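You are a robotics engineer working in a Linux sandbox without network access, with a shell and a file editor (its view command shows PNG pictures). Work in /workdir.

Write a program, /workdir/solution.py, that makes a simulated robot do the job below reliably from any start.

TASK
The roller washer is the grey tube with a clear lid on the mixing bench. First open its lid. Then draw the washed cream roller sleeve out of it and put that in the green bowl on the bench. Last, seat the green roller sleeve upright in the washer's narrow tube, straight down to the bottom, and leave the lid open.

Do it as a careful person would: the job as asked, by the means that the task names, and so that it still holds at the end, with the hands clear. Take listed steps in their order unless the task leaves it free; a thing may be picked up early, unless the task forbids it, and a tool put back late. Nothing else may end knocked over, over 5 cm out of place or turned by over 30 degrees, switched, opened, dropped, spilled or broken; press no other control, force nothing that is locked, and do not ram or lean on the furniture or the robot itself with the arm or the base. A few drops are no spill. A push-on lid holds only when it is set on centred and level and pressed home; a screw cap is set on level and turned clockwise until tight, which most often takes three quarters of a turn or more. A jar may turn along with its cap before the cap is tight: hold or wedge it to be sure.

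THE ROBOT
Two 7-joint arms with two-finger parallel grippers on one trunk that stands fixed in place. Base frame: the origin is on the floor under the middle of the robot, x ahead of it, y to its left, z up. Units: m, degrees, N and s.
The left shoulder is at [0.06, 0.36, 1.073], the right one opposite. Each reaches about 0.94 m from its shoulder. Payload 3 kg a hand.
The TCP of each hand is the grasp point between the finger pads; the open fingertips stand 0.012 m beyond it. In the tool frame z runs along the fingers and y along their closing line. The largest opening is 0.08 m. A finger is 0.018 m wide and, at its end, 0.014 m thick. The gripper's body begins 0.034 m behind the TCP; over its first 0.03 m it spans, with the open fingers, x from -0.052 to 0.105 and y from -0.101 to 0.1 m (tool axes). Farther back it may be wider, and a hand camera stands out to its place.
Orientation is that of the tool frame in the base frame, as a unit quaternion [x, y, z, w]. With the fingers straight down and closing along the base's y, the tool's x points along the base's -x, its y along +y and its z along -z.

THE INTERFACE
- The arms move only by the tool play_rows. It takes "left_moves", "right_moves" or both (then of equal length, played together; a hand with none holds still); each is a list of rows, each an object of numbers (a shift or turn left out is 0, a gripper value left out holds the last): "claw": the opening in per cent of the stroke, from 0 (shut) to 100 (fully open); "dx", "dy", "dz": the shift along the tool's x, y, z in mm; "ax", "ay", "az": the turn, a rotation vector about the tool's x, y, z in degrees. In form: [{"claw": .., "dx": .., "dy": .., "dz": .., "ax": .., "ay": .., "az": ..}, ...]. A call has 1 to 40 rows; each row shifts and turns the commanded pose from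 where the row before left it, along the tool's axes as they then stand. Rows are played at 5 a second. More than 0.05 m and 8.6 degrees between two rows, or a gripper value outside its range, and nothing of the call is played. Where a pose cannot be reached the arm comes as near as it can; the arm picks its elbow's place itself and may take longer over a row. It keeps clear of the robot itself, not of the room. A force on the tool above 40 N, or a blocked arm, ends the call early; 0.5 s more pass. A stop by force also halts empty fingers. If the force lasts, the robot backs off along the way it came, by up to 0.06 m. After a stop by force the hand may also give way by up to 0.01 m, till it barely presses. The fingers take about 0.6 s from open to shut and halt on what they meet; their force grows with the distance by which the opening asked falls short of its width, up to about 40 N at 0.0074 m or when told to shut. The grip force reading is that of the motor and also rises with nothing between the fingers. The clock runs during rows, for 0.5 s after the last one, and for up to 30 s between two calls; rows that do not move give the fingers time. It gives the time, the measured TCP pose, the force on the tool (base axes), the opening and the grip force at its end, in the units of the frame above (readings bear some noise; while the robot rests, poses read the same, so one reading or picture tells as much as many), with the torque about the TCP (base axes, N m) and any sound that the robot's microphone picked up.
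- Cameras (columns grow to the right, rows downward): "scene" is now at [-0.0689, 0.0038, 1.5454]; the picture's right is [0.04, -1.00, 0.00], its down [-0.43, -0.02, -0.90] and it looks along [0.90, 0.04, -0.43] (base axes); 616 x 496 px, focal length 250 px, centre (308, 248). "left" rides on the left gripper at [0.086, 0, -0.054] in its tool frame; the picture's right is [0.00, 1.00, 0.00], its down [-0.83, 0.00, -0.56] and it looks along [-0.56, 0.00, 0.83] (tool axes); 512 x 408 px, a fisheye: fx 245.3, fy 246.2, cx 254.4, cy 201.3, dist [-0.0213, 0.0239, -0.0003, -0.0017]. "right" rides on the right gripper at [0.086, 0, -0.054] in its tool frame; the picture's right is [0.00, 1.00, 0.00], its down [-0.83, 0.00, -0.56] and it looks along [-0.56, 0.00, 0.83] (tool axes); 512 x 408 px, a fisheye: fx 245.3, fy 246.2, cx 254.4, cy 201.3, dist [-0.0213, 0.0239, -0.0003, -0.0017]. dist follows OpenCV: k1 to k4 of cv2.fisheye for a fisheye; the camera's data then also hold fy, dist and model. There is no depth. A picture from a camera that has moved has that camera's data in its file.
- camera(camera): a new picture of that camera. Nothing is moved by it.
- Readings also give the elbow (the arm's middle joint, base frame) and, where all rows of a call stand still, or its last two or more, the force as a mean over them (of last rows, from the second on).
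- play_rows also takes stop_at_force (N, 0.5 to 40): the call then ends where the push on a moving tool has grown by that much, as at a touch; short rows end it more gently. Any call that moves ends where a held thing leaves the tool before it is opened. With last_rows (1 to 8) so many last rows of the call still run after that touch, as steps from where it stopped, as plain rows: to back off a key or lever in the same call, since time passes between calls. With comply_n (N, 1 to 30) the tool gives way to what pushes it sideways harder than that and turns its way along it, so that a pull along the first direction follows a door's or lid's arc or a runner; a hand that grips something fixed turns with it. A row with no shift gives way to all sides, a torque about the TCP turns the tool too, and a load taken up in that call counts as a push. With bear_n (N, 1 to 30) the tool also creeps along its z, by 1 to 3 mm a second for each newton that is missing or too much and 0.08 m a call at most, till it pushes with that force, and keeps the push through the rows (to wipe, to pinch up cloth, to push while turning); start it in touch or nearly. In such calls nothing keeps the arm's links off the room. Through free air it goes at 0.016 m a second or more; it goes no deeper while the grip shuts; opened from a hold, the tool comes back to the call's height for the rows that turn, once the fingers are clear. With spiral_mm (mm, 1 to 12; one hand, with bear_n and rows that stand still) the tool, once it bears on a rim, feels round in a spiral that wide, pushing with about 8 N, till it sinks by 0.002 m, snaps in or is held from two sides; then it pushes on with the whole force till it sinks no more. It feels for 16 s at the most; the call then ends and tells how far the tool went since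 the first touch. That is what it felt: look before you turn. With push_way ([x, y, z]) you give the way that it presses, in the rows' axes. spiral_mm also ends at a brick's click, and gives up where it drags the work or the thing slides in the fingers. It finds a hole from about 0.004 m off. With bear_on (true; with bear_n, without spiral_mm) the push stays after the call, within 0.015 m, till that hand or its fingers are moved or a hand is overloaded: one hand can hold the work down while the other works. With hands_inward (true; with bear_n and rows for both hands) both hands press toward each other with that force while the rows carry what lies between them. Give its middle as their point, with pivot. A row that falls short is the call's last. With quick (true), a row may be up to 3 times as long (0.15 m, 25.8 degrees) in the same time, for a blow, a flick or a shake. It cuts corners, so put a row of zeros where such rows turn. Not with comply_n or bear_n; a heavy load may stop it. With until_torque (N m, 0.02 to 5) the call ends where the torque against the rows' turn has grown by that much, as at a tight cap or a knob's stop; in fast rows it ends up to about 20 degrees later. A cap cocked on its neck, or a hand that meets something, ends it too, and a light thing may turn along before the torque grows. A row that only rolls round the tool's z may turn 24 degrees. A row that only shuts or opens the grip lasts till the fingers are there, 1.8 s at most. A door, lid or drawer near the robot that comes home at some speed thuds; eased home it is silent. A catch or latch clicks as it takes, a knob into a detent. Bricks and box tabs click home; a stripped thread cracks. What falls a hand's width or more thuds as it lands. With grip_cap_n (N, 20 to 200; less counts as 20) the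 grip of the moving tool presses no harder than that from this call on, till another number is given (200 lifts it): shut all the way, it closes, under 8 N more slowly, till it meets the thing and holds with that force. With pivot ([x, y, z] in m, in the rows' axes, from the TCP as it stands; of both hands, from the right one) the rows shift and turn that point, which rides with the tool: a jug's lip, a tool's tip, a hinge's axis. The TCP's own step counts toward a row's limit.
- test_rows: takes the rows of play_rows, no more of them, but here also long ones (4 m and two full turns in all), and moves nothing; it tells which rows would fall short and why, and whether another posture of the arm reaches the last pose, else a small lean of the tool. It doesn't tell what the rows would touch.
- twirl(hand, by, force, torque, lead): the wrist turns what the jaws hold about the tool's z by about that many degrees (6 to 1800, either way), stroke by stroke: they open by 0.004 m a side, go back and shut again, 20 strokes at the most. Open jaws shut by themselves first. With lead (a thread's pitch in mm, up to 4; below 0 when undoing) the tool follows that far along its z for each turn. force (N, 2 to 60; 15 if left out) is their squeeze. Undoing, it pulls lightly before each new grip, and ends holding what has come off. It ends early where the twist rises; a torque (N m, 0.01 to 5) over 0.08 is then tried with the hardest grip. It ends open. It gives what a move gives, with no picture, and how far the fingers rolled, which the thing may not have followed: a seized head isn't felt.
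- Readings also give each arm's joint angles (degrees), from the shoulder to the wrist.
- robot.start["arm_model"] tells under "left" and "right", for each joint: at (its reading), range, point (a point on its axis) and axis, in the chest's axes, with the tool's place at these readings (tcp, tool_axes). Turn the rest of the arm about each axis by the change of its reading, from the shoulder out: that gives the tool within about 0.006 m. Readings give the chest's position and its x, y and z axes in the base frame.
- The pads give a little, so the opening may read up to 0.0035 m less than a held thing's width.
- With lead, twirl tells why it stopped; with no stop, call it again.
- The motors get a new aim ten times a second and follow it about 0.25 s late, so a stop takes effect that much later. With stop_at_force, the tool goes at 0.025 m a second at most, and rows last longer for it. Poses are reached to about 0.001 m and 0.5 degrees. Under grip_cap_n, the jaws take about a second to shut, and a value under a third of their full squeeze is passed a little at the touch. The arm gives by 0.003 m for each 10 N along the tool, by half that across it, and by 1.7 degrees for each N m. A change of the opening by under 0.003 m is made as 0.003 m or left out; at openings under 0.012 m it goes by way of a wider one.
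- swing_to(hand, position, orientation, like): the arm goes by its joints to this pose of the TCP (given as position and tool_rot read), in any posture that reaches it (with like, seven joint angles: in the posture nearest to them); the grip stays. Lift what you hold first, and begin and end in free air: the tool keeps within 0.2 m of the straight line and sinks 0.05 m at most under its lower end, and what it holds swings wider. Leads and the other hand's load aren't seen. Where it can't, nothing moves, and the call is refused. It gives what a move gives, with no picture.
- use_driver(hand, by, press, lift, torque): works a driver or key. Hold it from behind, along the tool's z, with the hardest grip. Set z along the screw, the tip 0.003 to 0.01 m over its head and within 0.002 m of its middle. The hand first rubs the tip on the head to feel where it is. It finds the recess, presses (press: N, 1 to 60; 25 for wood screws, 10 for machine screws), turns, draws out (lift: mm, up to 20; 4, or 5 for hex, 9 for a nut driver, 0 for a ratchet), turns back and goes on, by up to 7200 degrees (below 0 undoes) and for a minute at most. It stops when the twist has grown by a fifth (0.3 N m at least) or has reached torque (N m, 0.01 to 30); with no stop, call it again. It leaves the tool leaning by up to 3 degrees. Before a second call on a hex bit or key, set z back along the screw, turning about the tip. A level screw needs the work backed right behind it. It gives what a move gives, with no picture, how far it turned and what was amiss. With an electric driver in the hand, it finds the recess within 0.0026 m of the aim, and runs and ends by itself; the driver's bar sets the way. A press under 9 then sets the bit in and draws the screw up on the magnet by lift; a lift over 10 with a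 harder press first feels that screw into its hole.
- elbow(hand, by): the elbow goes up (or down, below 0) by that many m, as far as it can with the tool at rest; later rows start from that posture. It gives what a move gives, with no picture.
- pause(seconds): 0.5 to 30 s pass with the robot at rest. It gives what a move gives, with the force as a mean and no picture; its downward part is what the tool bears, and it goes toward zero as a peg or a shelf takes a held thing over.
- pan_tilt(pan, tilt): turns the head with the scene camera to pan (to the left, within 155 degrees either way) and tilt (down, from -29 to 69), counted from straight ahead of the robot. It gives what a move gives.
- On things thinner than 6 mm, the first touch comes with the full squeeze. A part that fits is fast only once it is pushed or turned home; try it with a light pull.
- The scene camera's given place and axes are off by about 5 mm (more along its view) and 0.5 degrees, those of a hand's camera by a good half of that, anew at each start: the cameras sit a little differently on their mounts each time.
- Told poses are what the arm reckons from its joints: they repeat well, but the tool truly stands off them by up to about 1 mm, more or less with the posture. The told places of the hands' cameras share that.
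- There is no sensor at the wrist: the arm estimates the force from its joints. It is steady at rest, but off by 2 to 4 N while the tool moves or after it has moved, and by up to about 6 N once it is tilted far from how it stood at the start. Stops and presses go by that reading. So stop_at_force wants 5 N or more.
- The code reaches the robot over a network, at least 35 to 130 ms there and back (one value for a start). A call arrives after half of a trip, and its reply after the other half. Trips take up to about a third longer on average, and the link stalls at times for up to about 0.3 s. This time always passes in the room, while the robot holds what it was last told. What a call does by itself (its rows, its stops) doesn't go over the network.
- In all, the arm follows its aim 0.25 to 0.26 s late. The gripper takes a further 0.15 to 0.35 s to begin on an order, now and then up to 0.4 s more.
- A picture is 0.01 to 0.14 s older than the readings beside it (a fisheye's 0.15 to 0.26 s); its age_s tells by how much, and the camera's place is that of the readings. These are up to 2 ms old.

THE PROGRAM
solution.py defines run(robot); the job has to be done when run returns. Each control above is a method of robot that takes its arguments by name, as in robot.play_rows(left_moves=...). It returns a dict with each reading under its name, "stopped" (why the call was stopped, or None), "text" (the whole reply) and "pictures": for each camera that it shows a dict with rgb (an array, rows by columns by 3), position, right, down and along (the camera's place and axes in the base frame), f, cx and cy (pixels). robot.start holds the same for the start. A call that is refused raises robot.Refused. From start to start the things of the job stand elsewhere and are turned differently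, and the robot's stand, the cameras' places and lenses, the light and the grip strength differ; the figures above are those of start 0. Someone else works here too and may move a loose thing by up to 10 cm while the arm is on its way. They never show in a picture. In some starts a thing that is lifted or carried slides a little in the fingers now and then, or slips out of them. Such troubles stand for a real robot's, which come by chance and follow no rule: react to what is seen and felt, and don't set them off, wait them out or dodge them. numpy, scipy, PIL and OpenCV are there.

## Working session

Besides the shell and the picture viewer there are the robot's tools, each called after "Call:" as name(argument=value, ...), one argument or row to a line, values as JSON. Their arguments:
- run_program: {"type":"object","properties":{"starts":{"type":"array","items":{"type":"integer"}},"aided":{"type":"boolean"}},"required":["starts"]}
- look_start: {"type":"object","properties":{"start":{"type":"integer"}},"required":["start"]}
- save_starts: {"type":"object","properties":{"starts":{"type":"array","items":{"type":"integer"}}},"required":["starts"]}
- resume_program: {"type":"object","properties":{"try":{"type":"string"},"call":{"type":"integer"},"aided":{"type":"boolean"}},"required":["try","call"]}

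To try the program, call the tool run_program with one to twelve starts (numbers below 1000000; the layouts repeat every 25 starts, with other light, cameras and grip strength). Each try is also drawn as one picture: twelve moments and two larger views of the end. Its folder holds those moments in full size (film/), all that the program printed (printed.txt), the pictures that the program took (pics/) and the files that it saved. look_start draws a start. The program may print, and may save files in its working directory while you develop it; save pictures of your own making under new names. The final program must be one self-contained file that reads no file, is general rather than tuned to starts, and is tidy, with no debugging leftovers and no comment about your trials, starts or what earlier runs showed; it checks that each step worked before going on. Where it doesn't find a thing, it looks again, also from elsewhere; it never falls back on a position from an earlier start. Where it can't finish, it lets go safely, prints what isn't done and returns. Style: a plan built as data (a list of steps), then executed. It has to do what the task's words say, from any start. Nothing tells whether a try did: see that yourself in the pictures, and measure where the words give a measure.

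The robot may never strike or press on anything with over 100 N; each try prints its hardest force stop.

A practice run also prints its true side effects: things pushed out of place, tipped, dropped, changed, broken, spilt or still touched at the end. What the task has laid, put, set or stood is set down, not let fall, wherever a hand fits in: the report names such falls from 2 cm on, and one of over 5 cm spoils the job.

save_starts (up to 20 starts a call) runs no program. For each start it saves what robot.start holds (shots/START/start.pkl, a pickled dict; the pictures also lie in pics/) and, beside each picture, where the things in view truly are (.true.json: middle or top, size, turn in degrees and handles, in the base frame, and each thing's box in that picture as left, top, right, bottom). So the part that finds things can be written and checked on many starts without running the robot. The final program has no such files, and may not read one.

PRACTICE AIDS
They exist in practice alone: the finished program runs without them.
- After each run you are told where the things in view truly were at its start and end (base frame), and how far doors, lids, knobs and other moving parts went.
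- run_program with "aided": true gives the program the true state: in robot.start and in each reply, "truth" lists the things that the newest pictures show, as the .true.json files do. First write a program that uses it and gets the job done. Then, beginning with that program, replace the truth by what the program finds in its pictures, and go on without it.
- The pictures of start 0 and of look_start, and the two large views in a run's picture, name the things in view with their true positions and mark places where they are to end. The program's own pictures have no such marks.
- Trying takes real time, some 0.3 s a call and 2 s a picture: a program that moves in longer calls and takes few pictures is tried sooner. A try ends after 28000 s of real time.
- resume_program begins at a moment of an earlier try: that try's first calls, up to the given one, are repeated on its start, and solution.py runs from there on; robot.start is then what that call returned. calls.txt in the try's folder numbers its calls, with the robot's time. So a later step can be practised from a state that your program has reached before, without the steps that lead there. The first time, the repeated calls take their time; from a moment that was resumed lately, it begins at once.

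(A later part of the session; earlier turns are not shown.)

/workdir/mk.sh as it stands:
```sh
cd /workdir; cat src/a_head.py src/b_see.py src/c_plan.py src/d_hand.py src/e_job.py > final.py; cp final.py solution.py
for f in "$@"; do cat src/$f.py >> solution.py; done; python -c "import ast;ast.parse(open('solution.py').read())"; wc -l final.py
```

```bash
cd /workdir && sh mk.sh && wc -l solution.py && sed -n 1,420p solution.py
```

```text
1086 final.py
1086 solution.py
"""Open the roller washer, put the cream sleeve in the bowl, seat the green sleeve.

One hand does the job with its camera on the far side, where it looks down on
the work.  Things are found by laying their known outlines on the pictures, and
the hand's poses are chosen for reach and for clearance from all on the bench.
Units are metres, degrees and newtons, in the robot's base frame.
"""
from collections import namedtuple
from contextlib import suppress
from copy import copy
from functools import partial
from itertools import product

import cv2
import numpy as np
from scipy.optimize import least_squares
from scipy.spatial.transform import Rotation

UP = np.array([0.0, 0.0, 1.0])

# Sizes and heights of the things.
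BENCH_Z = 0.82
SLEEVE_R, SLEEVE_LEN, CAP_R = 0.027, 0.12, 0.026
BOWL_R, BOWL_RIM_Z, BOWL_FLOOR_Z = 0.068, 0.906, 0.824
BOWL_WALL = [(BOWL_R, BOWL_RIM_Z), (0.0596, 0.855), (0.035, 0.822)]
TUBE_R, TUBE_BORE, TUBE_RIM_Z, TUBE_FLOOR_Z = 0.048, 0.041, 0.938, 0.856
PLATE_HALF, PLATE_Z = (0.0765, 0.096), 0.859
SURROUNDINGS = (0.3, 0.55)          # how far from the washer the loose things are sought

# The washer's own frame lies under the tube's axis, with x towards the wall.
# Its fixtures are cylinders: one end, the other end, the radius.
FIXTURES = [
    ((0, 0, BENCH_Z - 0.1), (0, 0, BENCH_Z - 0.008), 1.0),          # bench
    ((-0.057, -0.096, 0.84), (-0.057, 0.096, 0.84), 0.021),         # plate, front
    ((-0.076, 0.077, 0.84), (0.076, 0.077, 0.84), 0.021),           # plate, left
    ((-0.076, -0.077, 0.84), (0.076, -0.077, 0.84), 0.021),         # plate, right
    ((0, 0, BENCH_Z), (0, 0, TUBE_RIM_Z), TUBE_R),                  # tube
    ((0, -0.09, 0.84), (0, -0.36, 0.92), 0.022),                    # drain hose
    ((-0.042, 0.085, 0.89), (-0.042, 0.085, 0.962), 0.009),         # valve handle
    ((0, 0.04, 0.9), (0, 0.138, 0.9), 0.014),                       # valve
    ((0, 0.13, 0.9), (0.35, 0.13, 0.9), 0.008),                     # supply pipe
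    ((0.098, 0.24, 1.126), (0.098, 0.24, 1.205), 0.009),            # doser's stopcock
    ((0.124, 0.19, 1.19), (0.124, 0.28, 1.19), 0.014),              # its body
    ((0.088, 0.275, 1.16), (0.088, 0.52, 1.16), 0.034),             # doser, lower edge
    ((0.135, 0.275, 1.205), (0.135, 0.52, 1.205), 0.082),           # doser
]

# Points of the lid are given from its hinge, with the lid shut.
HINGE = np.array([0.054, 0.0, TUBE_RIM_Z])
LID_PARTS = [((-0.054, 0, 0), (-0.054, 0, 0.065), 0.052),
             ((-0.125, -0.027, 0.042), (-0.125, 0.027, 0.042), 0.014)]
HANDLE_R = 0.0045
HANDLE_HALF = [(-0.108, 0.022), (-0.112, 0.022), (-0.116, 0.022), (-0.12, 0.022),
               (-0.124, 0.022), (-0.128, 0.0205), (-0.1315, 0.018), (-0.134, 0.0135),
               (-0.1345, 0.009), (-0.1345, 0.003)]
HANDLE_LINE = np.array([(x, side * y, 0.042) for side in (1, -1) for x, y in HANDLE_HALF[::side]])
HANDLE_GRIP = np.array([-0.120, 0.0, 0.042])
RIM_PUSH = np.array([-0.070, 0.046, 0.0])
LID_PULLED, LID_OPEN, LID_OPEN_ENOUGH = 76.0, 117.0, 110.0

GRIP_DEPTH = 0.018                  # the pads take a sleeve this far from its end
GRIP_WIDTHS = (0.047, 0.059)        # the opening on a sleeve, and across the lid's handle

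Pose = namedtuple("Pose", "p R")
Sleeve = namedtuple("Sleeve", "centre axis")


class Trouble(Exception):
    """A step cannot go on as it was meant to."""


class Slipped(Trouble):
    """What the fingers held has left them."""


# ------------------------------------------------------------------ geometry

def dot(a, b):
    return np.sum(a * b, axis=-1, keepdims=True)


def length(v):
    return np.sqrt(dot(v, v))


def unit(v):
    v = np.asarray(v, float)
    return v / np.maximum(length(v), 1e-12)


def apart(a, b):
    """The distance between two points, seen from above."""
    return np.hypot(a[0] - b[0], a[1] - b[1])


def turn(axis, degrees):
    return Rotation.from_rotvec(unit(axis) * np.radians(degrees)).as_matrix()


def level(heading):
    return np.array([np.cos(np.radians(heading)), np.sin(np.radians(heading)), 0.0])


def heading_of(way):
    return np.degrees(np.arctan2(way[1], way[0]))


def at_height(point, z):
    return np.array([point[0], point[1], z])


def spun(points, degrees, i, j):
    """Points turned from axis i towards axis j, by one angle or by each of many."""
    angle = np.radians(degrees)[..., None]
    parts = list(np.moveaxis(np.atleast_2d(points), -1, 0))
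    parts[i], parts[j] = (parts[i] * np.cos(angle) - parts[j] * np.sin(angle),
                          parts[i] * np.sin(angle) + parts[j] * np.cos(angle))
    return np.stack(np.broadcast_arrays(*parts), axis=-1)


def on_washer(washer, points):
    """Rows of points from the frame of a washer (x, y, yaw), or of each of many."""
    return spun(points, washer[..., 2], 0, 1) + washer[..., None, :] * (1, 1, 0)


def on_lid(washer, points, angle):
    """Where points of the lid are when it stands open by an angle."""
    return on_washer(washer, spun(points, angle, 2, 0) + HINGE)


def tool_axes(tilt, heading):
    """Fingers tilted from straight down towards a heading, the camera on that side."""
    ahead, left = level(heading), level(heading + 90)
    return turn(left, -tilt) @ np.column_stack([ahead, -left, -UP])


def angle_between(a, b):
    return np.degrees(Rotation.from_matrix(a.R.T @ b.R).magnitude())


def between(a, b, count):
    """Poses in equal steps from a (left out) to b."""
    spin = Rotation.from_matrix(a.R.T @ b.R).as_rotvec()
    shares = np.arange(1, count + 1) / count
    turns = Rotation.from_rotvec(np.outer(shares, spin)).as_matrix()
    return [Pose(a.p + s * (b.p - a.p), a.R @ t) for s, t in zip(shares, turns)]


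def shifted(pose, by):
    return Pose(pose.p + by, pose.R)


def ends(sleeve):
    half = sleeve.axis * SLEEVE_LEN / 2
    return sleeve.centre - half, sleeve.centre + half


def upright(sleeve):
    return sleeve.axis[2] > 0.99


def moved(before, now):
    """About how far a sleeve's ends have gone between two sightings."""
    swing = np.linalg.norm(np.cross(before.axis, now.axis))
    return np.linalg.norm(now.centre - before.centre) + swing * SLEEVE_LEN / 2


def in_hand(pose, sleeve):
    """A sleeve in the tool frame, with its axis towards the end that is gripped."""
    centre, axis = pose.R.T @ (sleeve.centre - pose.p), pose.R.T @ sleeve.axis
    return Sleeve(centre * (1, 0, 1), unit(axis * (1, 0, 1)) * -np.sign(centre @ axis))


# -------------------------------------------------------------------- seeing

# Surfaces as (lightness, warmth, greenness) against plain grey, and how far each may stray.
COLOURS = {
    "green": ((-0.5, 0.02, 0.18), (0.8, 0.17, 0.075)),
    "cream": ((-0.2, 0.26, 0.03), (0.9, 0.12, 0.07)),
    "cap": ((-0.4, -0.03, -0.015), (1.5, 0.13, 0.06)),
    "bowl": ((-0.9, -0.1, 0.6), (1.5, 0.75, 0.36)),
    "steel": ((-0.4, -0.14, 0.04), (0.9, 0.14, 0.07)),
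    "black": ((-1.0, -0.02, 0.0), (1.1, 0.2, 0.09)),
    "blue": ((-0.6, -0.8, 0.05), (1.0, 0.5, 0.15)),
    "red": ((-0.6, 0.8, -0.55), (1.0, 0.6, 0.4)),
}

# A line of a thing's outline, points on the side where the thing is, its colour there,
# and how much it counts.
Edge = namedtuple("Edge", "view points inner colour weight", defaults=[1.0])


class View:
    """A picture in balanced colours, with its camera's place and lens."""

    def __init__(self, picture):
        self.lens = picture
        self.eye = np.array(picture["position"])
        self.axes = np.column_stack([picture[name] for name in ("right", "down", "along")])
        self.fisheye = picture.get("model") == "fisheye"
        rgb = cv2.GaussianBlur(np.asarray(picture["rgb"], np.float32), (0, 0), 0.7)
        red, green, blue = np.log(rgb + 8).transpose(2, 0, 1)
        colours = np.dstack([(red + green + blue) / 3, red - blue,
                             green - 0.67 * red - 0.33 * blue])
        # The gripper's body lies at the foot of a hand's picture, the wall atop the head's.
        grey = colours[-10:-2, 120:390] if self.fisheye else colours[20:200, 150:470]
        self.colours = colours - np.median(grey, axis=(0, 1))

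    def remounted(self, mount):
        """The view with its camera shifted and turned (radians) in its own axes."""
        view = copy(self)
        view.eye = self.eye + self.axes @ mount[:3]
        view.axes = self.axes @ Rotation.from_rotvec(mount[3:]).as_matrix()
        return view

    def project(self, points):
        lens, seen = self.lens, (points - self.eye) @ self.axes
        across, depth = seen[..., :2], seen[..., 2:]
        if self.fisheye:
            off = length(across) + 1e-9
            angle = np.minimum(np.arctan2(off, depth), 1.5)
            across = across / off * angle * np.polyval([*lens["dist"][::-1], 1], angle ** 2)
        else:
            across = across / np.maximum(depth, 0.01)
        return across * (lens["f"], lens.get("fy", lens["f"])) + (lens["cx"], lens["cy"])

    def covers(self, pixels):
        size = np.array(self.colours.shape[1::-1])
        inside = np.all((pixels > 3) & (pixels < size - 4), axis=-1)
        return inside & (length(pixels - size / 2)[..., 0] < 255) if self.fisheye else inside

    def sample(self, pixels):
        flat = np.asarray(pixels, np.float32).reshape(-1, 2)
        rows = np.resize(flat, (-(-len(flat) // 1024), 1024, 2))
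        colours = cv2.remap(self.colours, rows, None, cv2.INTER_LINEAR)
        return colours.reshape(-1, 3)[:len(flat)].reshape(*pixels.shape[:-1], 3)


def likeness(colours, name):
    middle, spread = COLOURS[name]
    return 1 / (1 + np.sum(((colours - middle) / spread) ** 2, axis=-1) ** 2)


def contrast(a, b):
    return length((a - b) * (0.5, 1.0, 1.5))[..., 0]


def trace(edge, margin):
    """An edge's pixels and outward normals, a margin in pixels, and the room inside."""
    view = edge.view
    pixels = view.project(edge.points)
    normals = unit(np.gradient(pixels, axis=-2)[..., ::-1] * (1, -1))
    room = dot(pixels - view.project(edge.inner), normals)
    gap = np.maximum(margin * view.lens["f"] / length(edge.points - view.eye), 2.0)
    return pixels, normals * np.sign(room), gap, np.abs(room)


def agreement(edges, margin=0.002):
    """The share of an outline that has its own colour inside and another outside."""
    votes, weights = [], []
    for edge in edges:
        pixels, normals, gap, room = trace(edge, margin)
        inside = edge.view.sample(pixels - normals * np.minimum(gap, room))
        outside = edge.view.sample(pixels + normals * gap)
        votes.append(likeness(inside, edge.colour) * edge.view.covers(pixels)
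                     * np.minimum(contrast(inside, outside) / 0.25, 1))
        weights.append(np.broadcast_to(edge.weight, votes[-1].shape))
    return np.average(np.concatenate(votes, axis=-1), -1, np.concatenate(weights, axis=-1))


def snap(edge, reach):
    """The picture's best border near each point of an edge: pixels, and weighted normals."""
    pixels, normals, gap, room = trace(edge, reach)
    shares = np.linspace(-1, 1, 25)
    spots, out = pixels[:, None] + (gap * shares)[..., None] * normals[:, None], normals[:, None]
    sample = edge.view.sample
    strength = (contrast(sample(spots - out), sample(spots + out)) * (1 - 0.4 * shares ** 2)
                * likeness(sample(spots - np.minimum(room, 2.5)[..., None] * out), edge.colour))
    best = spots[np.arange(len(spots)), strength.argmax(axis=1)]
    weights = np.minimum(strength.max(axis=1) / 0.12, 1) * edge.view.covers(best)
    return best, normals * (weights * edge.weight)[:, None]


def fit(outline, guess, spread, reaches=(0.008, 0.004, 0.002)):
    """The values, within some spread of a guess, that lay an outline on the pictures."""
    values = guess = np.asarray(guess, float)
    for reach in reaches:
        marks = [snap(edge, reach) for edge in outline(values)]

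        def misses(trial):
            errors = np.concatenate([dot(edge.view.project(edge.points) - spots, normals)[:, 0]
                                     for edge, (spots, normals) in zip(outline(trial), marks)])
            softened = errors / (1 + (errors / (500 * reach)) ** 2) ** 0.35
            return np.concatenate([softened, 2 * (trial - guess) / spread])

        values = least_squares(misses, values, x_scale=spread, max_nfev=12).x
    return values


def search(outline, guesses, spread, margin, keep=4):
    """The best of many guesses, fitted, and how well it agrees with the pictures."""
    guesses = np.asarray(guesses, float)
    scores = np.concatenate([agreement(outline(part), margin)
                             for part in np.array_split(guesses, 1 + len(guesses) // 2000)])
    found = []
    while len(found) < keep and scores.max() >= 0:
        guess = guesses[scores.argmax()]
        values = fit(outline, guess, spread, (margin, margin / 2, 0.002))
        found.append((float(agreement(outline(values))), values))
        scores[length((guesses - guess) / spread)[:, 0] < 1.5] = -1
    return max(found, key=lambda f: f[0])[::-1]


def grid(centre, reach, step, *rest):
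    """Rows (x, y, ...) within some reach of a centre, with all choices of further values."""
    xs, ys = (np.arange(c - r, c + r + step / 2, step)
              for c, r in zip(centre, np.broadcast_to(reach, 2)))
    return np.stack(np.meshgrid(xs, ys, *rest), axis=-1).reshape(-1, 2 + len(rest))


# Outlines: each takes the values of one pose, or rows of them for many poses at once.

def rod_outline(view, line, radius, colour):
    aside = radius * unit(np.cross(np.gradient(line, axis=-2), line - view.eye))
    return [Edge(view, line + sign * aside, line, colour) for sign in (-1, 1)]


def handle_outline(view, washer, angle):
    return rod_outline(view, on_lid(washer, HANDLE_LINE, angle), HANDLE_R, "black")


def plate_outline(view, washer):
    """Of each side of the plate the foot, or the top where that side is turned away."""
    corners = np.array([(1, 1, 0), (-1, 1, 0), (-1, -1, 0), (1, -1, 0)]) * (*PLATE_HALF, 0)
    middle, edges = on_washer(washer, BENCH_Z * UP), []
    for a, b in zip(corners, np.roll(corners, 1, axis=0)):
        line = on_washer(washer, np.linspace(a, b, 16)[1:-1] + BENCH_Z * UP)
        face = line.mean(axis=-2, keepdims=True)
        hidden = dot(view.eye - face, face - middle) < 0
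        edges.append(Edge(view, line + hidden * (PLATE_Z - BENCH_Z) * UP, middle, "steel"))
    return edges


def washer_outline(view, washer):
    """What tells the washer from afar: its plate, valve handle and flow wheel."""
    valve = on_washer(washer, np.linspace((-0.042, 0.085, 0.9), (-0.042, 0.085, 0.955), 14))
    wheel = on_washer(washer, np.linspace((-0.051, -0.008, 0.89), (-0.051, 0.008, 0.89), 8))
    return (plate_outline(view, washer) + rod_outline(view, valve, 0.007, "blue")
            + rod_outline(view, wheel, 0.004, "red"))


def bowl_outline(view, place):
    """All round the bowl, the lowest ring of its wall that shows, or else its rim."""
    middle = place[..., None, :] @ np.eye(2, 3) + BOWL_RIM_Z * UP
    front = unit((view.eye - middle) * (1, 1, 0))
    angles = np.linspace(0, 2 * np.pi, 56)[:, None]
    outward = front * np.cos(angles) + np.cross(UP, front) * np.sin(angles)
    line = middle + BOWL_R * outward
    for (r_above, z_above), (r, z) in zip(BOWL_WALL, BOWL_WALL[1:]):
        lower = middle + r * outward + (z - BOWL_RIM_Z) * UP
        facing = outward * (z_above - z) - (r_above - r) * UP
        line = np.where(dot(facing, view.eye - lower) > 0, lower, line)
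    return [Edge(view, line, middle, "bowl")]


def sleeve_outline(view, colour, whole, values):
    """The nearer cap of a sleeve (centre, axis), and its side if it shows as a whole."""
    centre, axis = values[..., None, :3], unit(values[..., None, 3:])
    axis = axis * np.where(dot(view.eye - centre, axis) < 0, -1, 1)
    radial = view.eye - centre - dot(view.eye - centre, axis) * axis
    front = unit(radial)
    half = np.arccos(np.minimum(SLEEVE_R / length(radial), 0.9))

    def at(angle, height, radius=SLEEVE_R):
        outward = np.cos(angle) * front + np.sin(angle) * np.cross(axis, front)
        return centre + height * axis + radius * outward

    near, far = SLEEVE_LEN / 2 - 0.0026, 0.002 - SLEEVE_LEN / 2
    sweep, around = np.linspace(-1, 1, 12)[:, None], np.linspace(-np.pi, np.pi, 28)[:, None]
    heights = 0.9 * near * sweep
    facing = dot(unit(view.eye - at(0, near, 0)), axis)[..., 0]
    edges = [Edge(view, at(around, near, CAP_R), at(around, near, 0), "cap",
                  np.clip(2.5 * facing - 0.5, 0.01, 1)),
             Edge(view, at(0.8 * half * sweep, near, CAP_R), at(0, far), colour),
             Edge(view, at(-half, heights), at(0, heights), colour),
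             Edge(view, at(half, heights), at(0, heights), colour),
             Edge(view, at(0.8 * half * sweep, far), at(0, near), colour)]
    return edges if whole else edges[:2]


# Finding things in pictures: each of these gives None where its thing does not show.

def see_washer(view):
    guesses = grid((0.8, 0), (0.25, 0.7), 0.01, (-24, -12, 0, 12, 24))
    washer, score = search(partial(washer_outline, view), guesses, (0.02, 0.02, 10), 0.01)
    return washer if score > 0.38 else None


def measure_washer(views, rough):
    """The shut washer's pose, and the error of the camera's mount, from opposite views."""
    def outline(seen, washer):
        return [edge for view in seen
                for edge in plate_outline(view, washer) + handle_outline(view, washer, 0.0)]

    def mounted(seen, values):
        return outline([view.remounted(values[3:]) for view in seen], values[:3])

    guesses = grid(rough, 0.045, 0.006, rough[2] + np.array([-5, 0, 5]))
    washer, _ = search(partial(outline, views), guesses, (0.01, 0.01, 4), 0.006)
    values = fit(partial(mounted, views), [*washer, *np.zeros(6)],
                 [0.01, 0.01, 4] + 3 * [0.004] + 3 * [0.008], (0.01, 0.006, 0.003, 0.002))
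    if min(agreement(mounted([view], values)) for view in views) > 0.35:
        return values[:3], values[3:]
    return None


def see_lid(view, washer):
    (angle,), score = search(lambda a: handle_outline(view, washer, a[..., 0]),
                             np.arange(-2.0, 123.0)[:, None], (3,), 0.003, keep=2)
    return angle if score > 0.55 else None
```

```bash
cd /workdir && sed -n 420,780p solution.py
```

```text
    return angle if score > 0.55 else None


def see_bowl(view, washer):
    guesses = grid(washer, SURROUNDINGS, 0.012)
    place, score = search(partial(bowl_outline, view), guesses, (0.02, 0.02), 0.012)
    return place if score > 0.5 else None


def side_colour(view, name, whole, values):
    """How well a sleeve's side has its colour, away from the floor that tints it."""
    centre, axis = values[..., None, :3], unit(values[..., None, 3:])
    front = unit(view.eye - centre - dot(view.eye - centre, axis) * axis)
    depths = np.linspace(0.003, 0.06 if whole else 0.012, 4)[:, None]
    pixels = view.project(centre + SLEEVE_R * front + (SLEEVE_LEN / 2 - depths) * axis)
    return np.mean(likeness(view.sample(pixels), name) * view.covers(pixels), axis=-1)


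def best_sleeve(view, name, guesses, spread, margin, whole=True):
    """The sleeve that fits best, and its score: none unless its side has the right colour."""
    colour = partial(side_colour, view, name, whole)
    values, score = search(partial(sleeve_outline, view, name, whole),
                           guesses[np.argsort(-colour(guesses))[:6000]], spread, margin)
    axis = unit(values[3:]) * (1 if values[5] >= 0 else -1)
    return Sleeve(values[:3], axis), score * (colour(values) > (0.35 if whole else 0.15))


def fallen(view, name, centres):
    """Sleeves at every lean above the bench, about those centres that have the colour."""
    pixels = view.project(centres)
    colour = likeness(view.sample(pixels), name) * view.covers(pixels)
    centres = centres[np.argsort(-colour)[:2500]]
    axes = np.array([turn(level(way), lean) @ UP for lean in (90, 70, 50, 30, 12)
                     for way in range(0, 360, 15 if lean > 40 else 30)])
    guesses = np.hstack([np.repeat(centres, len(axes), axis=0), np.tile(axes, (len(centres), 1))])
    return guesses[guesses[:, 2] - guesses[:, 5] * SLEEVE_LEN / 2 > BENCH_Z]


def see_sleeve(view, name, bench):
    """A sleeve that stands in the tube, in the bowl or on the bench, or else one that fell."""
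    others = [sleeve.centre for other, sleeve in bench.sleeves.items() if other != name]

    def away(guesses, *places):
        for place, distance in [*places, *((centre, 0.045) for centre in others)]:
            guesses = guesses[apart(guesses.T, place) > distance]
        return guesses

    def standing(centre, reach, floor):
        return grid(centre, reach, 0.005, [floor + SLEEVE_LEN / 2], [0], [0], [1])

    homes = [(away(standing(bench.washer, 0.015, TUBE_FLOOR_Z)), False),
             (away(standing(bench.bowl, 0.02, BOWL_FLOOR_Z)), False),
             (away(standing(bench.washer, SURROUNDINGS, BENCH_Z),
                   (bench.washer, 0.095), (bench.bowl, BOWL_R)), True)]
    for guesses, whole in homes:
        if len(guesses) > 20:
            sleeve, score = best_sleeve(view, name, guesses, [0.01, 0.01, 0.002] + 3 * [0.004],
                                        0.005, whole)
            if score > 0.55:
                return Sleeve(sleeve.centre, UP)
    guesses = fallen(view, name, away(grid(bench.washer, SURROUNDINGS, 0.012,
                                           np.arange(BENCH_Z + SLEEVE_R, 1.0, 0.02))))
    sleeve, score = best_sleeve(view, name, guesses, 3 * [0.015] + 3 * [0.2], 0.01)
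    return sleeve if score > 0.63 else None


def see_held(view, name, pose, held):
    """A held sleeve in the tool frame, where it may have slid or swung between the pads."""
    guesses = []
    for x, z, swing in grid((0, 0), (0.016, 0.024), 0.004, range(-24, 25, 4)):
        moved = pose.R @ turn((0, 1, 0), swing)
        guesses.append([*(pose.p + pose.R @ (x, 0, z) + moved @ held.centre), *moved @ held.axis])
    sleeve, score = best_sleeve(view, name, np.array(guesses), 3 * [0.006] + 3 * [0.08], 0.004)
    return in_hand(pose, sleeve) if score > 0.6 else None


# ------------------------------------------------------------ choosing poses

def block(xs, ys, zs):
    return np.array(list(product(xs, ys, zs)), float)


def ring(centre, axis, radius, count):
    a = unit(np.cross(axis, (0.6, 0.48, 0.64)))
    b = np.cross(unit(axis), a)
    t = np.linspace(0, 2 * np.pi, count, endpoint=False)[:, None]
    return np.asarray(centre) + radius * (a * np.cos(t) + b * np.sin(t))


# Points on the hand's skin, in the tool frame.
HAND_SKIN = np.vstack([
    block((-0.02, 0.02), np.linspace(-0.1, 0.1, 11), (-0.034,)),
    block((-0.03, 0.03), np.linspace(-0.1, 0.1, 11), (-0.06, -0.095)),
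    block((-0.052,), (-0.02, 0.0, 0.02), (-0.035, -0.062)),
    block((0.079, 0.105), (-0.014, 0.014), (-0.048, -0.076)),
    block((0.045, 0.062), (0.0,), (-0.08,)),
    block((-0.009, 0.009), (-0.054, 0.054), (0.0,)),
    block((-0.01, 0.01), (-0.07, 0.07), (-0.02,)),
    *[ring((0, 0, z), UP, 0.05, 10) for z in (-0.12, -0.16, -0.21)],
    ring((-0.088, 0, -0.207), (1, 0, 0), 0.065, 10),
])


def sleeve_skin(held):
    foot = ends(held)[0]
    return np.vstack([ring(foot + held.axis * h, held.axis, SLEEVE_R, 12) for h in (0, 0.03, 0.06)])


def gap_to(cylinder, points):
    """Each point's distance from a cylinder, negative inside."""
    a, b, radius = cylinder
    rel = points - (a + b) / 2
    along = rel @ unit(b - a)
    outward = np.sqrt(np.maximum(np.sum(rel * rel, axis=-1) - along ** 2, 0)) - radius
    endward = np.abs(along) - np.linalg.norm(b - a) / 2
    return (np.hypot(np.maximum(outward, 0), np.maximum(endward, 0))
            + np.minimum(np.maximum(outward, endward), 0))


def skin_at(poses, skin=HAND_SKIN):
    return np.array([skin @ q.R.T + q.p for q in poses])


def crowding(points, cylinders, room=0.022):
    """A cost that grows as the points come nearer to the cylinders than the room."""
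    return sum((max(room - gap_to(c, points).min(), 0) / 0.006) ** 2 for c in cylinders)


def cheapest(options, cost):
    """The least cost, and the option that has it."""
    return min(((cost(option), option) for option in options), key=lambda pair: pair[0])


def lifted(pose, skin, z):
    """The pose raised, if need be, till no point of a skin is below a height."""
    return shifted(pose, UP * max(z - skin_at([pose], skin)[..., 2].min(), 0))


def holding(held, foot, heading, lean):
    """The tool pose that brings a held sleeve's foot over a point, and its lowest edge
    down to it, with its top leaning back and sideways by two angles."""
    left = np.array([0.0, -1.0, 0.0])
    own = np.column_stack([np.cross(left, held.axis), left, held.axis])
    tipped = turn(level(heading), lean[1]) @ turn(level(heading + 90), -lean[0])
    R = tipped @ turn(UP, heading) @ own.T
    edge = SLEEVE_R * np.sqrt(max(1 - tipped[2, 2] ** 2, 0))
    return Pose(foot + edge * UP - R @ ends(held)[0], R)


class Bench:
    """What is known of the things on the bench."""

    def __init__(self, washer):
        self.washer, self.lid, self.bowl = washer, 0.0, None
        self.sleeves = {"cream": Sleeve(at_height(washer, TUBE_FLOOR_Z + SLEEVE_LEN / 2), UP)}

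    def point(self, *own):
        return on_washer(self.washer, own)[0]

    def obstacles(self, but=None):
        found = [(*on_washer(self.washer, [a, b]), r) for a, b, r in FIXTURES]
        found += [(*on_lid(self.washer, [a, b], self.lid), r) for a, b, r in LID_PARTS]
        if self.bowl is not None:
            found.append((at_height(self.bowl, BENCH_Z), at_height(self.bowl, BOWL_RIM_Z), BOWL_R))
        return found + [(*ends(s), SLEEVE_R) for name, s in self.sleeves.items() if name != but]

    def goal(self, name):
        """The floor on which a sleeve is to stand, and the height of the rim around it."""
        if name == "cream":
            return at_height(self.bowl, BOWL_FLOOR_Z), BOWL_RIM_Z
        return at_height(self.washer, TUBE_FLOOR_Z), TUBE_RIM_Z

    def at_goal(self, name):
        sleeve, (floor, rim) = self.sleeves[name], self.goal(name)
        foot = ends(sleeve)[0]
        if name == "cream":
            return apart(foot, floor) < 0.045 and foot[2] < rim - 0.04
        return (upright(sleeve) and apart(foot, floor) < TUBE_BORE - 0.02
                and abs(foot[2] - floor[2]) < 0.006)


class Planner:
    """Chooses poses for one arm that it reaches with ease and that keep off the things."""

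    def __init__(self, side, bench):
        self.bench = bench
        self.inward = 1 if side == "right" else -1
        self.shoulder = np.array([0.06, -0.36 * self.inward, 1.073])

    def bearing(self, point):
        return heading_of(point - self.shoulder)

    def strain(self, poses):
        """How near the poses bring the arm, elbow up, to the end of its reach, to a
        straight wrist (where it would flip over) or to the end of the wrist's roll."""
        p, R = np.array([q.p for q in poses]), np.array([q.R for q in poses])
        x, y, z = R[..., 0], R[..., 1], R[..., 2]
        upper, fore, offset = 0.3266, 0.3928, x
        for _ in range(10):
            line = p - 0.207 * z - 0.088 * offset - self.shoulder
            span, line = length(line), unit(line)
            cosine = (fore ** 2 + span ** 2 - upper ** 2) / (2 * fore * span)
            slope = np.arccos(np.clip(cosine, -1, 1)) + np.radians(12.1)
            forearm = line * np.cos(slope) - unit(UP - line[:, 2:] * line) * np.sin(slope)
            offset = unit(offset + 0.7 * (unit(forearm - dot(forearm, z) * z) - offset))
        bend = np.degrees(np.arccos(np.clip(dot(forearm, z), -1, 1)))
        roll = self.inward * np.degrees(np.arctan2(dot(offset, y), dot(offset, x)))
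        excess = np.hstack([(span - 0.685) / 0.012, (20 - bend) / 5, (bend - 140) / 10,
                            (np.abs(roll + 80) - 90) / 6])
        return np.sum(np.maximum(excess, 0) ** 2, axis=1).max()

    def cost(self, poses, around):
        return self.strain(poses) + crowding(skin_at(poses), around)

    def check(self, poses, but=None):
        """Refuse poses that would take the hand into something."""
        points = skin_at(poses)
        if any(gap_to(thing, points).min() < 0 for thing in self.bench.obstacles(but)):
            raise Trouble("there is no room for the hand")

    def headings(self, point, all_round=False):
        """Headings for the hand at a point, each with a small cost for being askew."""
        offs = [0, -10, 8, -20, 16, -32]
        if all_round:
            offs += [*range(-45, -170, -15), 30, 45, 60]
        return [(self.bearing(point) + off * self.inward, abs(off) / 60) for off in offs]

    def descent(self, name, held, way):
        """The poses over a sleeve's goal and down in it, for a heading and two leans."""
        (floor, rim), (heading, high, low) = self.bench.goal(name), way
        return (holding(held, at_height(floor, rim + 0.016), heading, high),
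                holding(held, floor, heading, low))

    def plan_descent(self, name, held):
        """The best way down to the goal.  Into the bowl a sleeve may go leaning."""
        floor, around = self.bench.goal(name)[0], self.bench.obstacles(but=name)
        lows = highs = [(0, 0)]
        if name == "cream":
            lows = [(0, 0), (-8, 0), (8, 0), (15, 0), (0, 10), (0, -10), (11, 11)]
            highs = list(product((-8, 0, 10, 20, 30), (0, 10, 20, 30)))

        def cost(way):
            over, down = self.descent(name, held, way)
            return (self.cost([over, *between(over, down, 4)], around)
                    + np.hypot(*way[1]) / 30 + np.hypot(*way[2]) / 10)

        ways = []
        for heading, askew in self.headings(floor, all_round=abs(held.axis[0]) > 0.65):
            _, low = cheapest(lows, lambda lean: np.hypot(*lean) / 10
                              + self.cost([holding(held, floor, heading, lean)], around))
            price, way = cheapest([(heading, high, low) for high in highs], cost)
            ways.append((price + askew, way))
        return min(ways)

    def grips(self, sleeve):
        """Poses that take a sleeve by an end, each with a small cost for being awkward."""
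        if upright(sleeve):
            point = ends(sleeve)[1] - GRIP_DEPTH * sleeve.axis
            return [(Pose(point, tool_axes(tilt, heading)), askew + abs(tilt - 15) / 100)
                    for heading, askew in self.headings(point) for tilt in (8, 15, 22, 30)]
        grips = []
        for sign, about, tilt in product((1, -1), (0, 180), range(-30, 50, 10)):
            axis, R = sign * sleeve.axis, tool_axes(tilt, heading_of(sleeve.axis) + about)
            point = sleeve.centre + axis * (SLEEVE_LEN / 2 - GRIP_DEPTH) - 0.004 * R[:, 2]
            if axis[2] > -0.2 and axis @ R[:, 2] < -0.3:
                grips.append((Pose(point, R), 0.0))
        return grips

    def plan_grip(self, name):
        """The grip that is best both for taking a sleeve and for setting it down."""
        sleeve, around = self.bench.sleeves[name], self.bench.obstacles(but=name)
        later = {}

        def cost(option):
            grip, awkward = option
            held = in_hand(grip, sleeve)
            slant = round(held.axis[0], 2)
            if slant not in later:
                later[slant] = self.plan_descent(name, held)[0]
            column = [shifted(grip, UP * height) for height in (0, 0.03, 0.07, 0.11)]
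            return self.cost(column, around) + awkward + later[slant]

        _, (grip, _) = cheapest(self.grips(sleeve), cost)
        self.check([grip], but=name)
        return grip

    def route(self, start, end, name=None, held=None):
        """Poses from start to end, up and over the things, with or without a sleeve."""
        around = self.bench.obstacles(but=name)
        load = sleeve_skin(held) if held else HAND_SKIN
        skin = np.vstack([load, HAND_SKIN])
        aside = Pose((start.p + end.p) / 2 - (0.06, 0, 0),
                     tool_axes(0, self.bearing(end.p) - 70 * self.inward))

        def along(route):
            return [q for a, b in zip(route, route[1:]) for q in [a, *between(a, b, 7)]]

        def cost(route):
            poses = along(route)
            return (self.cost(poses, around) + crowding(skin_at(poses, load), around, 0.016)
                    + 10 * sum(q.p[2] for q in route) + angle_between(start, route[1]) / 100
                    + angle_between(route[1], end) / 100)

        heights = (0.925, 0.956, 0.98, 1.02)
        routes = [[lifted(start, skin, a), lifted(station, skin, b), end] for a, b, station
                  in product(heights, heights, [*between(start, end, 4)[1:], aside])]
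        _, route = cheapest(routes, cost)
        self.check(along(route), but=name)
        return route


# -------------------------------------------------------------------- moving

class Hand:
    def __init__(self, robot, side):
        self.robot, self.side = robot, side
        self.inward = 1 if side == "right" else -1
        self.reply = robot.start
        self.mount = np.zeros(6)

    def read(self, name):
        return self.reply[f"{self.side}_{name}"]

    @property
    def pose(self):
        return Pose(np.array(self.read("position")),
                    Rotation.from_quat(self.read("tool_rot")).as_matrix())

    def rest(self, seconds=0.5):
        self.reply = self.robot.pause(seconds=seconds)

    def look(self):
        picture = self.robot.camera(camera=self.side)["pictures"][self.side]
        return View(picture).remounted(self.mount)

    def play(self, rows, **options):
        """Play rows; tell why they were stopped, or None."""
        for first in range(0, len(rows), 40):
            moves = {f"{self.side}_moves": rows[first:first + 40]}
            self.reply = self.robot.play_rows(**moves, **options)
            if self.reply["stopped"]:
                break
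        return self.reply["stopped"]

    def rows_through(self, poses, step):
        rows, now = [], self.pose
        for goal in poses:
            count = max(np.linalg.norm(goal.p - now.p) / step,
                        angle_between(now, goal) / (200 * step))
            for pose in between(now, goal, max(int(np.ceil(count)), 1)):
                shift = 1000 * now.R.T @ (pose.p - now.p)
                spin = Rotation.from_matrix(now.R.T @ pose.R).as_rotvec(degrees=True)
                rows.append(dict(zip(("dx", "dy", "dz", "ax", "ay", "az"),
                                     map(float, (*shift, *spin)))))
                now = pose
        return rows

    def feel(self, *poses, step=0.01, touch=None):
        """Move through poses until something is met; tell whether it was."""
        options = {"stop_at_force": touch} if touch else {}
        stopped = self.play(self.rows_through(poses, step), **options)
```

```bash
cd /workdir && sed -n 780,1090p solution.py
```

```text
        stopped = self.play(self.rows_through(poses, step), **options)
        if stopped and "left the tool" in stopped:
            raise Slipped("the fingers lost their hold")
        return bool(stopped)

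    def move(self, *poses, step=0.03, slack=0.008):
        """Move through free air, and check the arrival."""
        for _ in range(2):
            if self.feel(*poses, step=step) or np.linalg.norm(self.read("ft_force")) > 18:
                raise Trouble(f"the {self.side} arm met something")
            poses, now = poses[-1:], self.pose
            miss = np.linalg.norm(now.p - poses[0].p) + angle_between(now, poses[0]) / 1000
            if miss < slack / 3:
                return
        if miss > slack:
            raise Trouble(f"the {self.side} arm fell {miss:.3f} m short of a pose")

    def swing(self, pose, roll):
        """Go to a pose by the joints, with the elbow up and the wrist near a roll."""
        self.reply = self.robot.swing_to(
            hand=self.side, position=pose.p.tolist(),
            orientation=Rotation.from_matrix(pose.R).as_quat().tolist(),
            like=[12, 0, 0, 120, -5, 40, roll])
        if self.reply["stopped"]:
            raise Trouble(f"the {self.side} arm met something")

    def shut(self, force=200):
        self.play([{"claw": 0}], grip_cap_n=force)

    def open(self):
        self.play([{"claw": 100}], grip_cap_n=200)

    def holds(self):
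        return GRIP_WIDTHS[0] < self.read("width") < GRIP_WIDTHS[1] and self.read("grasp_force") > 8


# ------------------------------------------------------------------- the job

Load = namedtuple("Load", "name held taken_at")


class Job:
    def __init__(self, robot):
        self.robot = robot
        self.hands = {side: Hand(robot, side) for side in ("left", "right")}
        self.hand = self.bench = self.planner = self.load = None

    # Getting about, and looking.

    def travel(self, pose, slack=0.008):
        """Go to a pose, over the things, with whatever the hand carries."""
        route = self.planner.route(self.hand.pose, pose, *(self.load or ())[:2])
        self.hand.move(*route, step=0.02 if self.load else 0.03, slack=slack)

    def park(self):
        """Take both hands well clear of the bench, out of the head's view of it."""
        for hand in self.hands.values():
            place = np.array([0.42, -0.42 * hand.inward, 1.27])
            if hand is self.hand and self.planner:
                self.travel(self.lookout(-0.16, 0), slack=0.06)
                hand.move(Pose(place, tool_axes(10, -20 * hand.inward)), slack=0.06)
            else:
                hand.move(Pose(place, hand.pose.R), step=0.04, slack=0.06)

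    def lookout(self, x, y, tilt=20):
        place = self.bench.point(x, y, 1.14)
        return Pose(place, tool_axes(tilt, self.planner.bearing(place) - 12 * self.hand.inward))

    def head_views(self):
        self.park()
        for pan, tilt in ((0, 40), (-25, 32), (25, 32)):
            self.robot.pan_tilt(pan=pan, tilt=tilt)
            yield View(self.robot.camera(camera="scene")["pictures"]["scene"])

    def views(self, at_hand):
        """Pictures to search one by one: those at hand, then new ones from elsewhere."""
        yield from at_hand
        for place in ((-0.04, 0, 40), (-0.16, 0), (-0.16, 0.2), (-0.18, -0.16), (-0.04, 0.1, 30)):
            self.travel(self.lookout(*place), slack=0.06)
            yield self.hand.look()
        yield from self.head_views()

    @staticmethod
    def first_seen(what, see, views):
        for view in views:
            found = see(view)
            if found is not None:
                return found
        raise Trouble(f"the {what} is nowhere to be seen")

    def find_lid(self, *at_hand):
        see = partial(see_lid, washer=self.bench.washer)
        self.bench.lid = self.first_seen("lid's handle", see, self.views(at_hand))
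        return self.bench.lid

    def find_bowl(self, *at_hand):
        see = partial(see_bowl, washer=self.bench.washer)
        self.bench.bowl = self.first_seen("bowl", see, self.views(at_hand))

    def find_sleeve(self, name, *at_hand):
        see = partial(see_sleeve, name=name, bench=self.bench)
        self.bench.sleeves[name] = self.first_seen(f"{name} sleeve", see, self.views(at_hand))
        return self.bench.sleeves[name]

    def notice_bowl(self, view):
        """Keep up with a bowl that was moved, where a picture happens to show it."""
        place = see_bowl(view, self.bench.washer)
        if place is not None:
            self.bench.bowl = place

    # The steps.  Each tells whether its result was seen to hold.

    def survey(self):
        self.planner = None
        rough = self.first_seen("washer", see_washer, self.head_views())
        hand = self.hand = self.hands["left" if rough[1] > 0.02 else "right"]
        hand.mount, yaw = np.zeros(6), rough[2]
        behind, above, close = on_washer(rough, [(-0.15, 0, 1.13), (-0.1, 0, 1.14), (-0.09, 0, 1.055)])
        hand.move(Pose(behind, hand.pose.R), step=0.04, slack=0.06)
        hand.swing(Pose(behind, tool_axes(-8, yaw + 180)), roll=0)
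        views = [hand.look()]
        hand.swing(Pose(above, tool_axes(20, yaw)), roll=-165)
        views.append(hand.look())
        hand.move(Pose(close, tool_axes(20, yaw)))
        views.append(hand.look())
        measured = measure_washer(views, rough)
        if measured is None:
            return False
        self.bench, hand.mount = Bench(measured[0]), measured[1]
        self.planner = Planner(hand.side, self.bench)
        views = [views[i].remounted(hand.mount) for i in (1, 0)]
        self.find_bowl(*views)
        self.find_sleeve("green", *views)
        return True

    def open_lid(self):
        for _ in range(8):
            angle = self.find_lid(self.hand.look())
            if angle >= LID_OPEN_ENOUGH:
                return True
            if angle < LID_PULLED - 6:
                self.pull_lid(angle)
            else:
                self.push_lid(angle)
        return False

    def pull_lid(self, angle):
        """Pinch the handle and raise it by a stroke short enough for it to turn in the pads."""
        hand, washer = self.hand, self.bench.washer
        points = on_lid(washer, HANDLE_GRIP, np.linspace(angle, min(angle + 25, LID_PULLED), 7))
        _, arc = cheapest([[Pose(p, tool_axes(tilt, washer[2])) for p in points[:, 0]]
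                           for tilt in range(20, 50, 4)], self.planner.strain)
        if np.linalg.norm(hand.pose.p - arc[0].p) > 0.02:
            self.travel(shifted(arc[0], -0.055 * arc[0].R[:, 2]))
        hand.move(arc[0], step=0.015)
        hand.shut(20)
        if hand.holds():
            hand.feel(*arc[1:])
        hand.open()

    def push_lid(self, angle):
        """Ease the raised lid over with the fingertips on its rim."""
        hand, washer = self.hand, self.bench.washer
        hand.move(shifted(hand.pose, 0.02 * UP - 0.065 * level(washer[2])))
        spot = RIM_PUSH * (1, -hand.inward, 1)
        points = on_lid(washer, spot, np.linspace(angle - 8, LID_OPEN, 10))[:, 0]
        heading = self.planner.bearing(points[4]) - 5 * hand.inward
        _, arc = cheapest([[Pose(p - R @ (0.009, 0, 0.012), R) for p in points]
                           for R in (tool_axes(tilt, heading) for tilt in range(32, 54, 4))],
                          self.planner.strain)
        hand.move(shifted(arc[0], 0.03 * UP - 0.02 * level(heading)))
        hand.shut()
        hand.move(arc[0], step=0.015)
        hand.feel(*arc[1:], touch=12)
        hand.move(shifted(hand.pose, 0.05 * (UP - level(heading))))
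        hand.open()

    def transfer(self, name):
        if name not in self.bench.sleeves:
            self.find_sleeve(name, self.hand.look())
        if not self.bench.at_goal(name):
            self.take(name)
            self.deliver(name)
            view = self.hand.look()
            self.notice_bowl(view)
            self.find_sleeve(name, view)
        return self.bench.at_goal(name)

    def take(self, name):
        """Grip a sleeve by its end, following it if it is not where it was."""
        hand, sleeves = self.hand, self.bench.sleeves
        for _ in range(4):
            grip, before = self.planner.plan_grip(name), sleeves[name]
            over = shifted(grip, 0.06 * UP)
            self.travel(over)
            view = hand.look()
            self.notice_bowl(view)
            now = self.find_sleeve(name, view)
            if moved(before, now) > 0.016 or np.linalg.norm(hand.pose.p - over.p) > 0.01:
                continue
            grip, over = (shifted(pose, now.centre - before.centre) for pose in (grip, over))
            hand.move(over)
            if not hand.feel(grip, touch=8):
                sleeves[name] = see_sleeve(hand.look(), name, self.bench) or now
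                if moved(now, sleeves[name]) < 0.01:
                    hand.shut()
                    if hand.holds():
                        self.load = Load(name, in_hand(grip, now), grip)
                        return
                    hand.open()
            hand.move(over)
        raise Trouble(f"the {name} sleeve could not be gripped")

    def check_load(self):
        """Make sure that the sleeve is still held, and see how it sits in the fingers."""
        hand, load = self.hand, self.load
        if not hand.holds():
            raise Slipped("the fingers lost their hold")
        view = hand.look()
        self.load = load._replace(held=see_held(view, load.name, hand.pose, load.held) or load.held)
        return view

    def deliver(self, name):
        """Carry the held sleeve to its goal and set it down on the floor there."""
        hand, planner = self.hand, self.planner
        from_tube = apart(self.bench.sleeves.pop(name).centre, self.bench.washer) < TUBE_R
        rim = TUBE_RIM_Z if from_tube else self.bench.goal(name)[1]
        hand.move(lifted(hand.pose, sleeve_skin(self.load.held), rim + 0.018), step=0.015)
        self.notice_bowl(self.check_load())
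        for attempt in range(6):
            _, way = planner.plan_descent(name, self.load.held)
            self.travel(planner.descent(name, self.load.held, way)[0])
            view = self.check_load()
            if name == "cream":
                self.find_bowl(view)
            over, down = planner.descent(name, self.load.held, way)
            if np.linalg.norm(over.p - hand.pose.p) > 0.012:
                continue
            planner.check([down], but=name)
            hand.move(over, step=0.01)
            hand.feel(down, shifted(down, -0.008 * UP), touch=6 + attempt)
            if not hand.holds():
                raise Slipped("the fingers lost their hold")
            if hand.pose.p[2] < down.p[2] + 0.006:
                hand.open()
                self.load = None
                hand.move(over)
                return
            hand.move(over, step=0.015)
        raise Trouble(f"the {name} sleeve does not go down to the floor")

    def withdraw(self):
        """Look the finished work over, and take the hands clear."""
        lid = self.find_lid()
        self.park()
        return lid >= LID_OPEN_ENOUGH

    def let_go(self):
        """Set down what is still held where it was taken, open the fingers and rise."""
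        hand = self.hand
        if hand is None:
            return
        hand.rest()
        if self.load and hand.read("width") > 0.03 and hand.read("grasp_force") > 8:
            with suppress(Trouble):
                self.travel(shifted(self.load.taken_at, 0.1 * UP))
            with suppress(Trouble):
                hand.feel(Pose(at_height(hand.pose.p, BENCH_Z + 0.02), hand.pose.R), touch=6)
        self.load = None
        hand.open()
        hand.feel(lifted(hand.pose, HAND_SKIN, 1.02), step=0.02)
        hand.rest(1.5)


Step = namedtuple("Step", "task act attempts")

PLAN = [
    Step("find the washer, the bowl and the green sleeve", Job.survey, 3),
    Step("open the washer's lid", Job.open_lid, 3),
    Step("put the cream sleeve in the bowl", partial(Job.transfer, name="cream"), 6),
    Step("seat the green sleeve in the tube", partial(Job.transfer, name="green"), 6),
    Step("leave the lid open, with the hands clear", Job.withdraw, 2),
]


def carry_out(step, job):
    """Try a step until it is seen to have worked, letting go safely after any trouble."""
    for _ in range(step.attempts):
        try:
            if step.act(job):
                return True
        except (Trouble, job.robot.Refused) as trouble:
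            print(f"Trouble while trying to {step.task}: {trouble}.")
            with suppress(Trouble, job.robot.Refused):
                job.let_go()
    return False


def run(robot):
    job = Job(robot)
    for index, step in enumerate(PLAN):
        if not carry_out(step, job):
            with suppress(Trouble, robot.Refused):
                job.park()
            print("Not done: " + "; ".join(left.task for left in PLAN[index:]) + ".")
            return
    print("Done: the cream sleeve is in the bowl, the green one in the tube, the lid open.")
```

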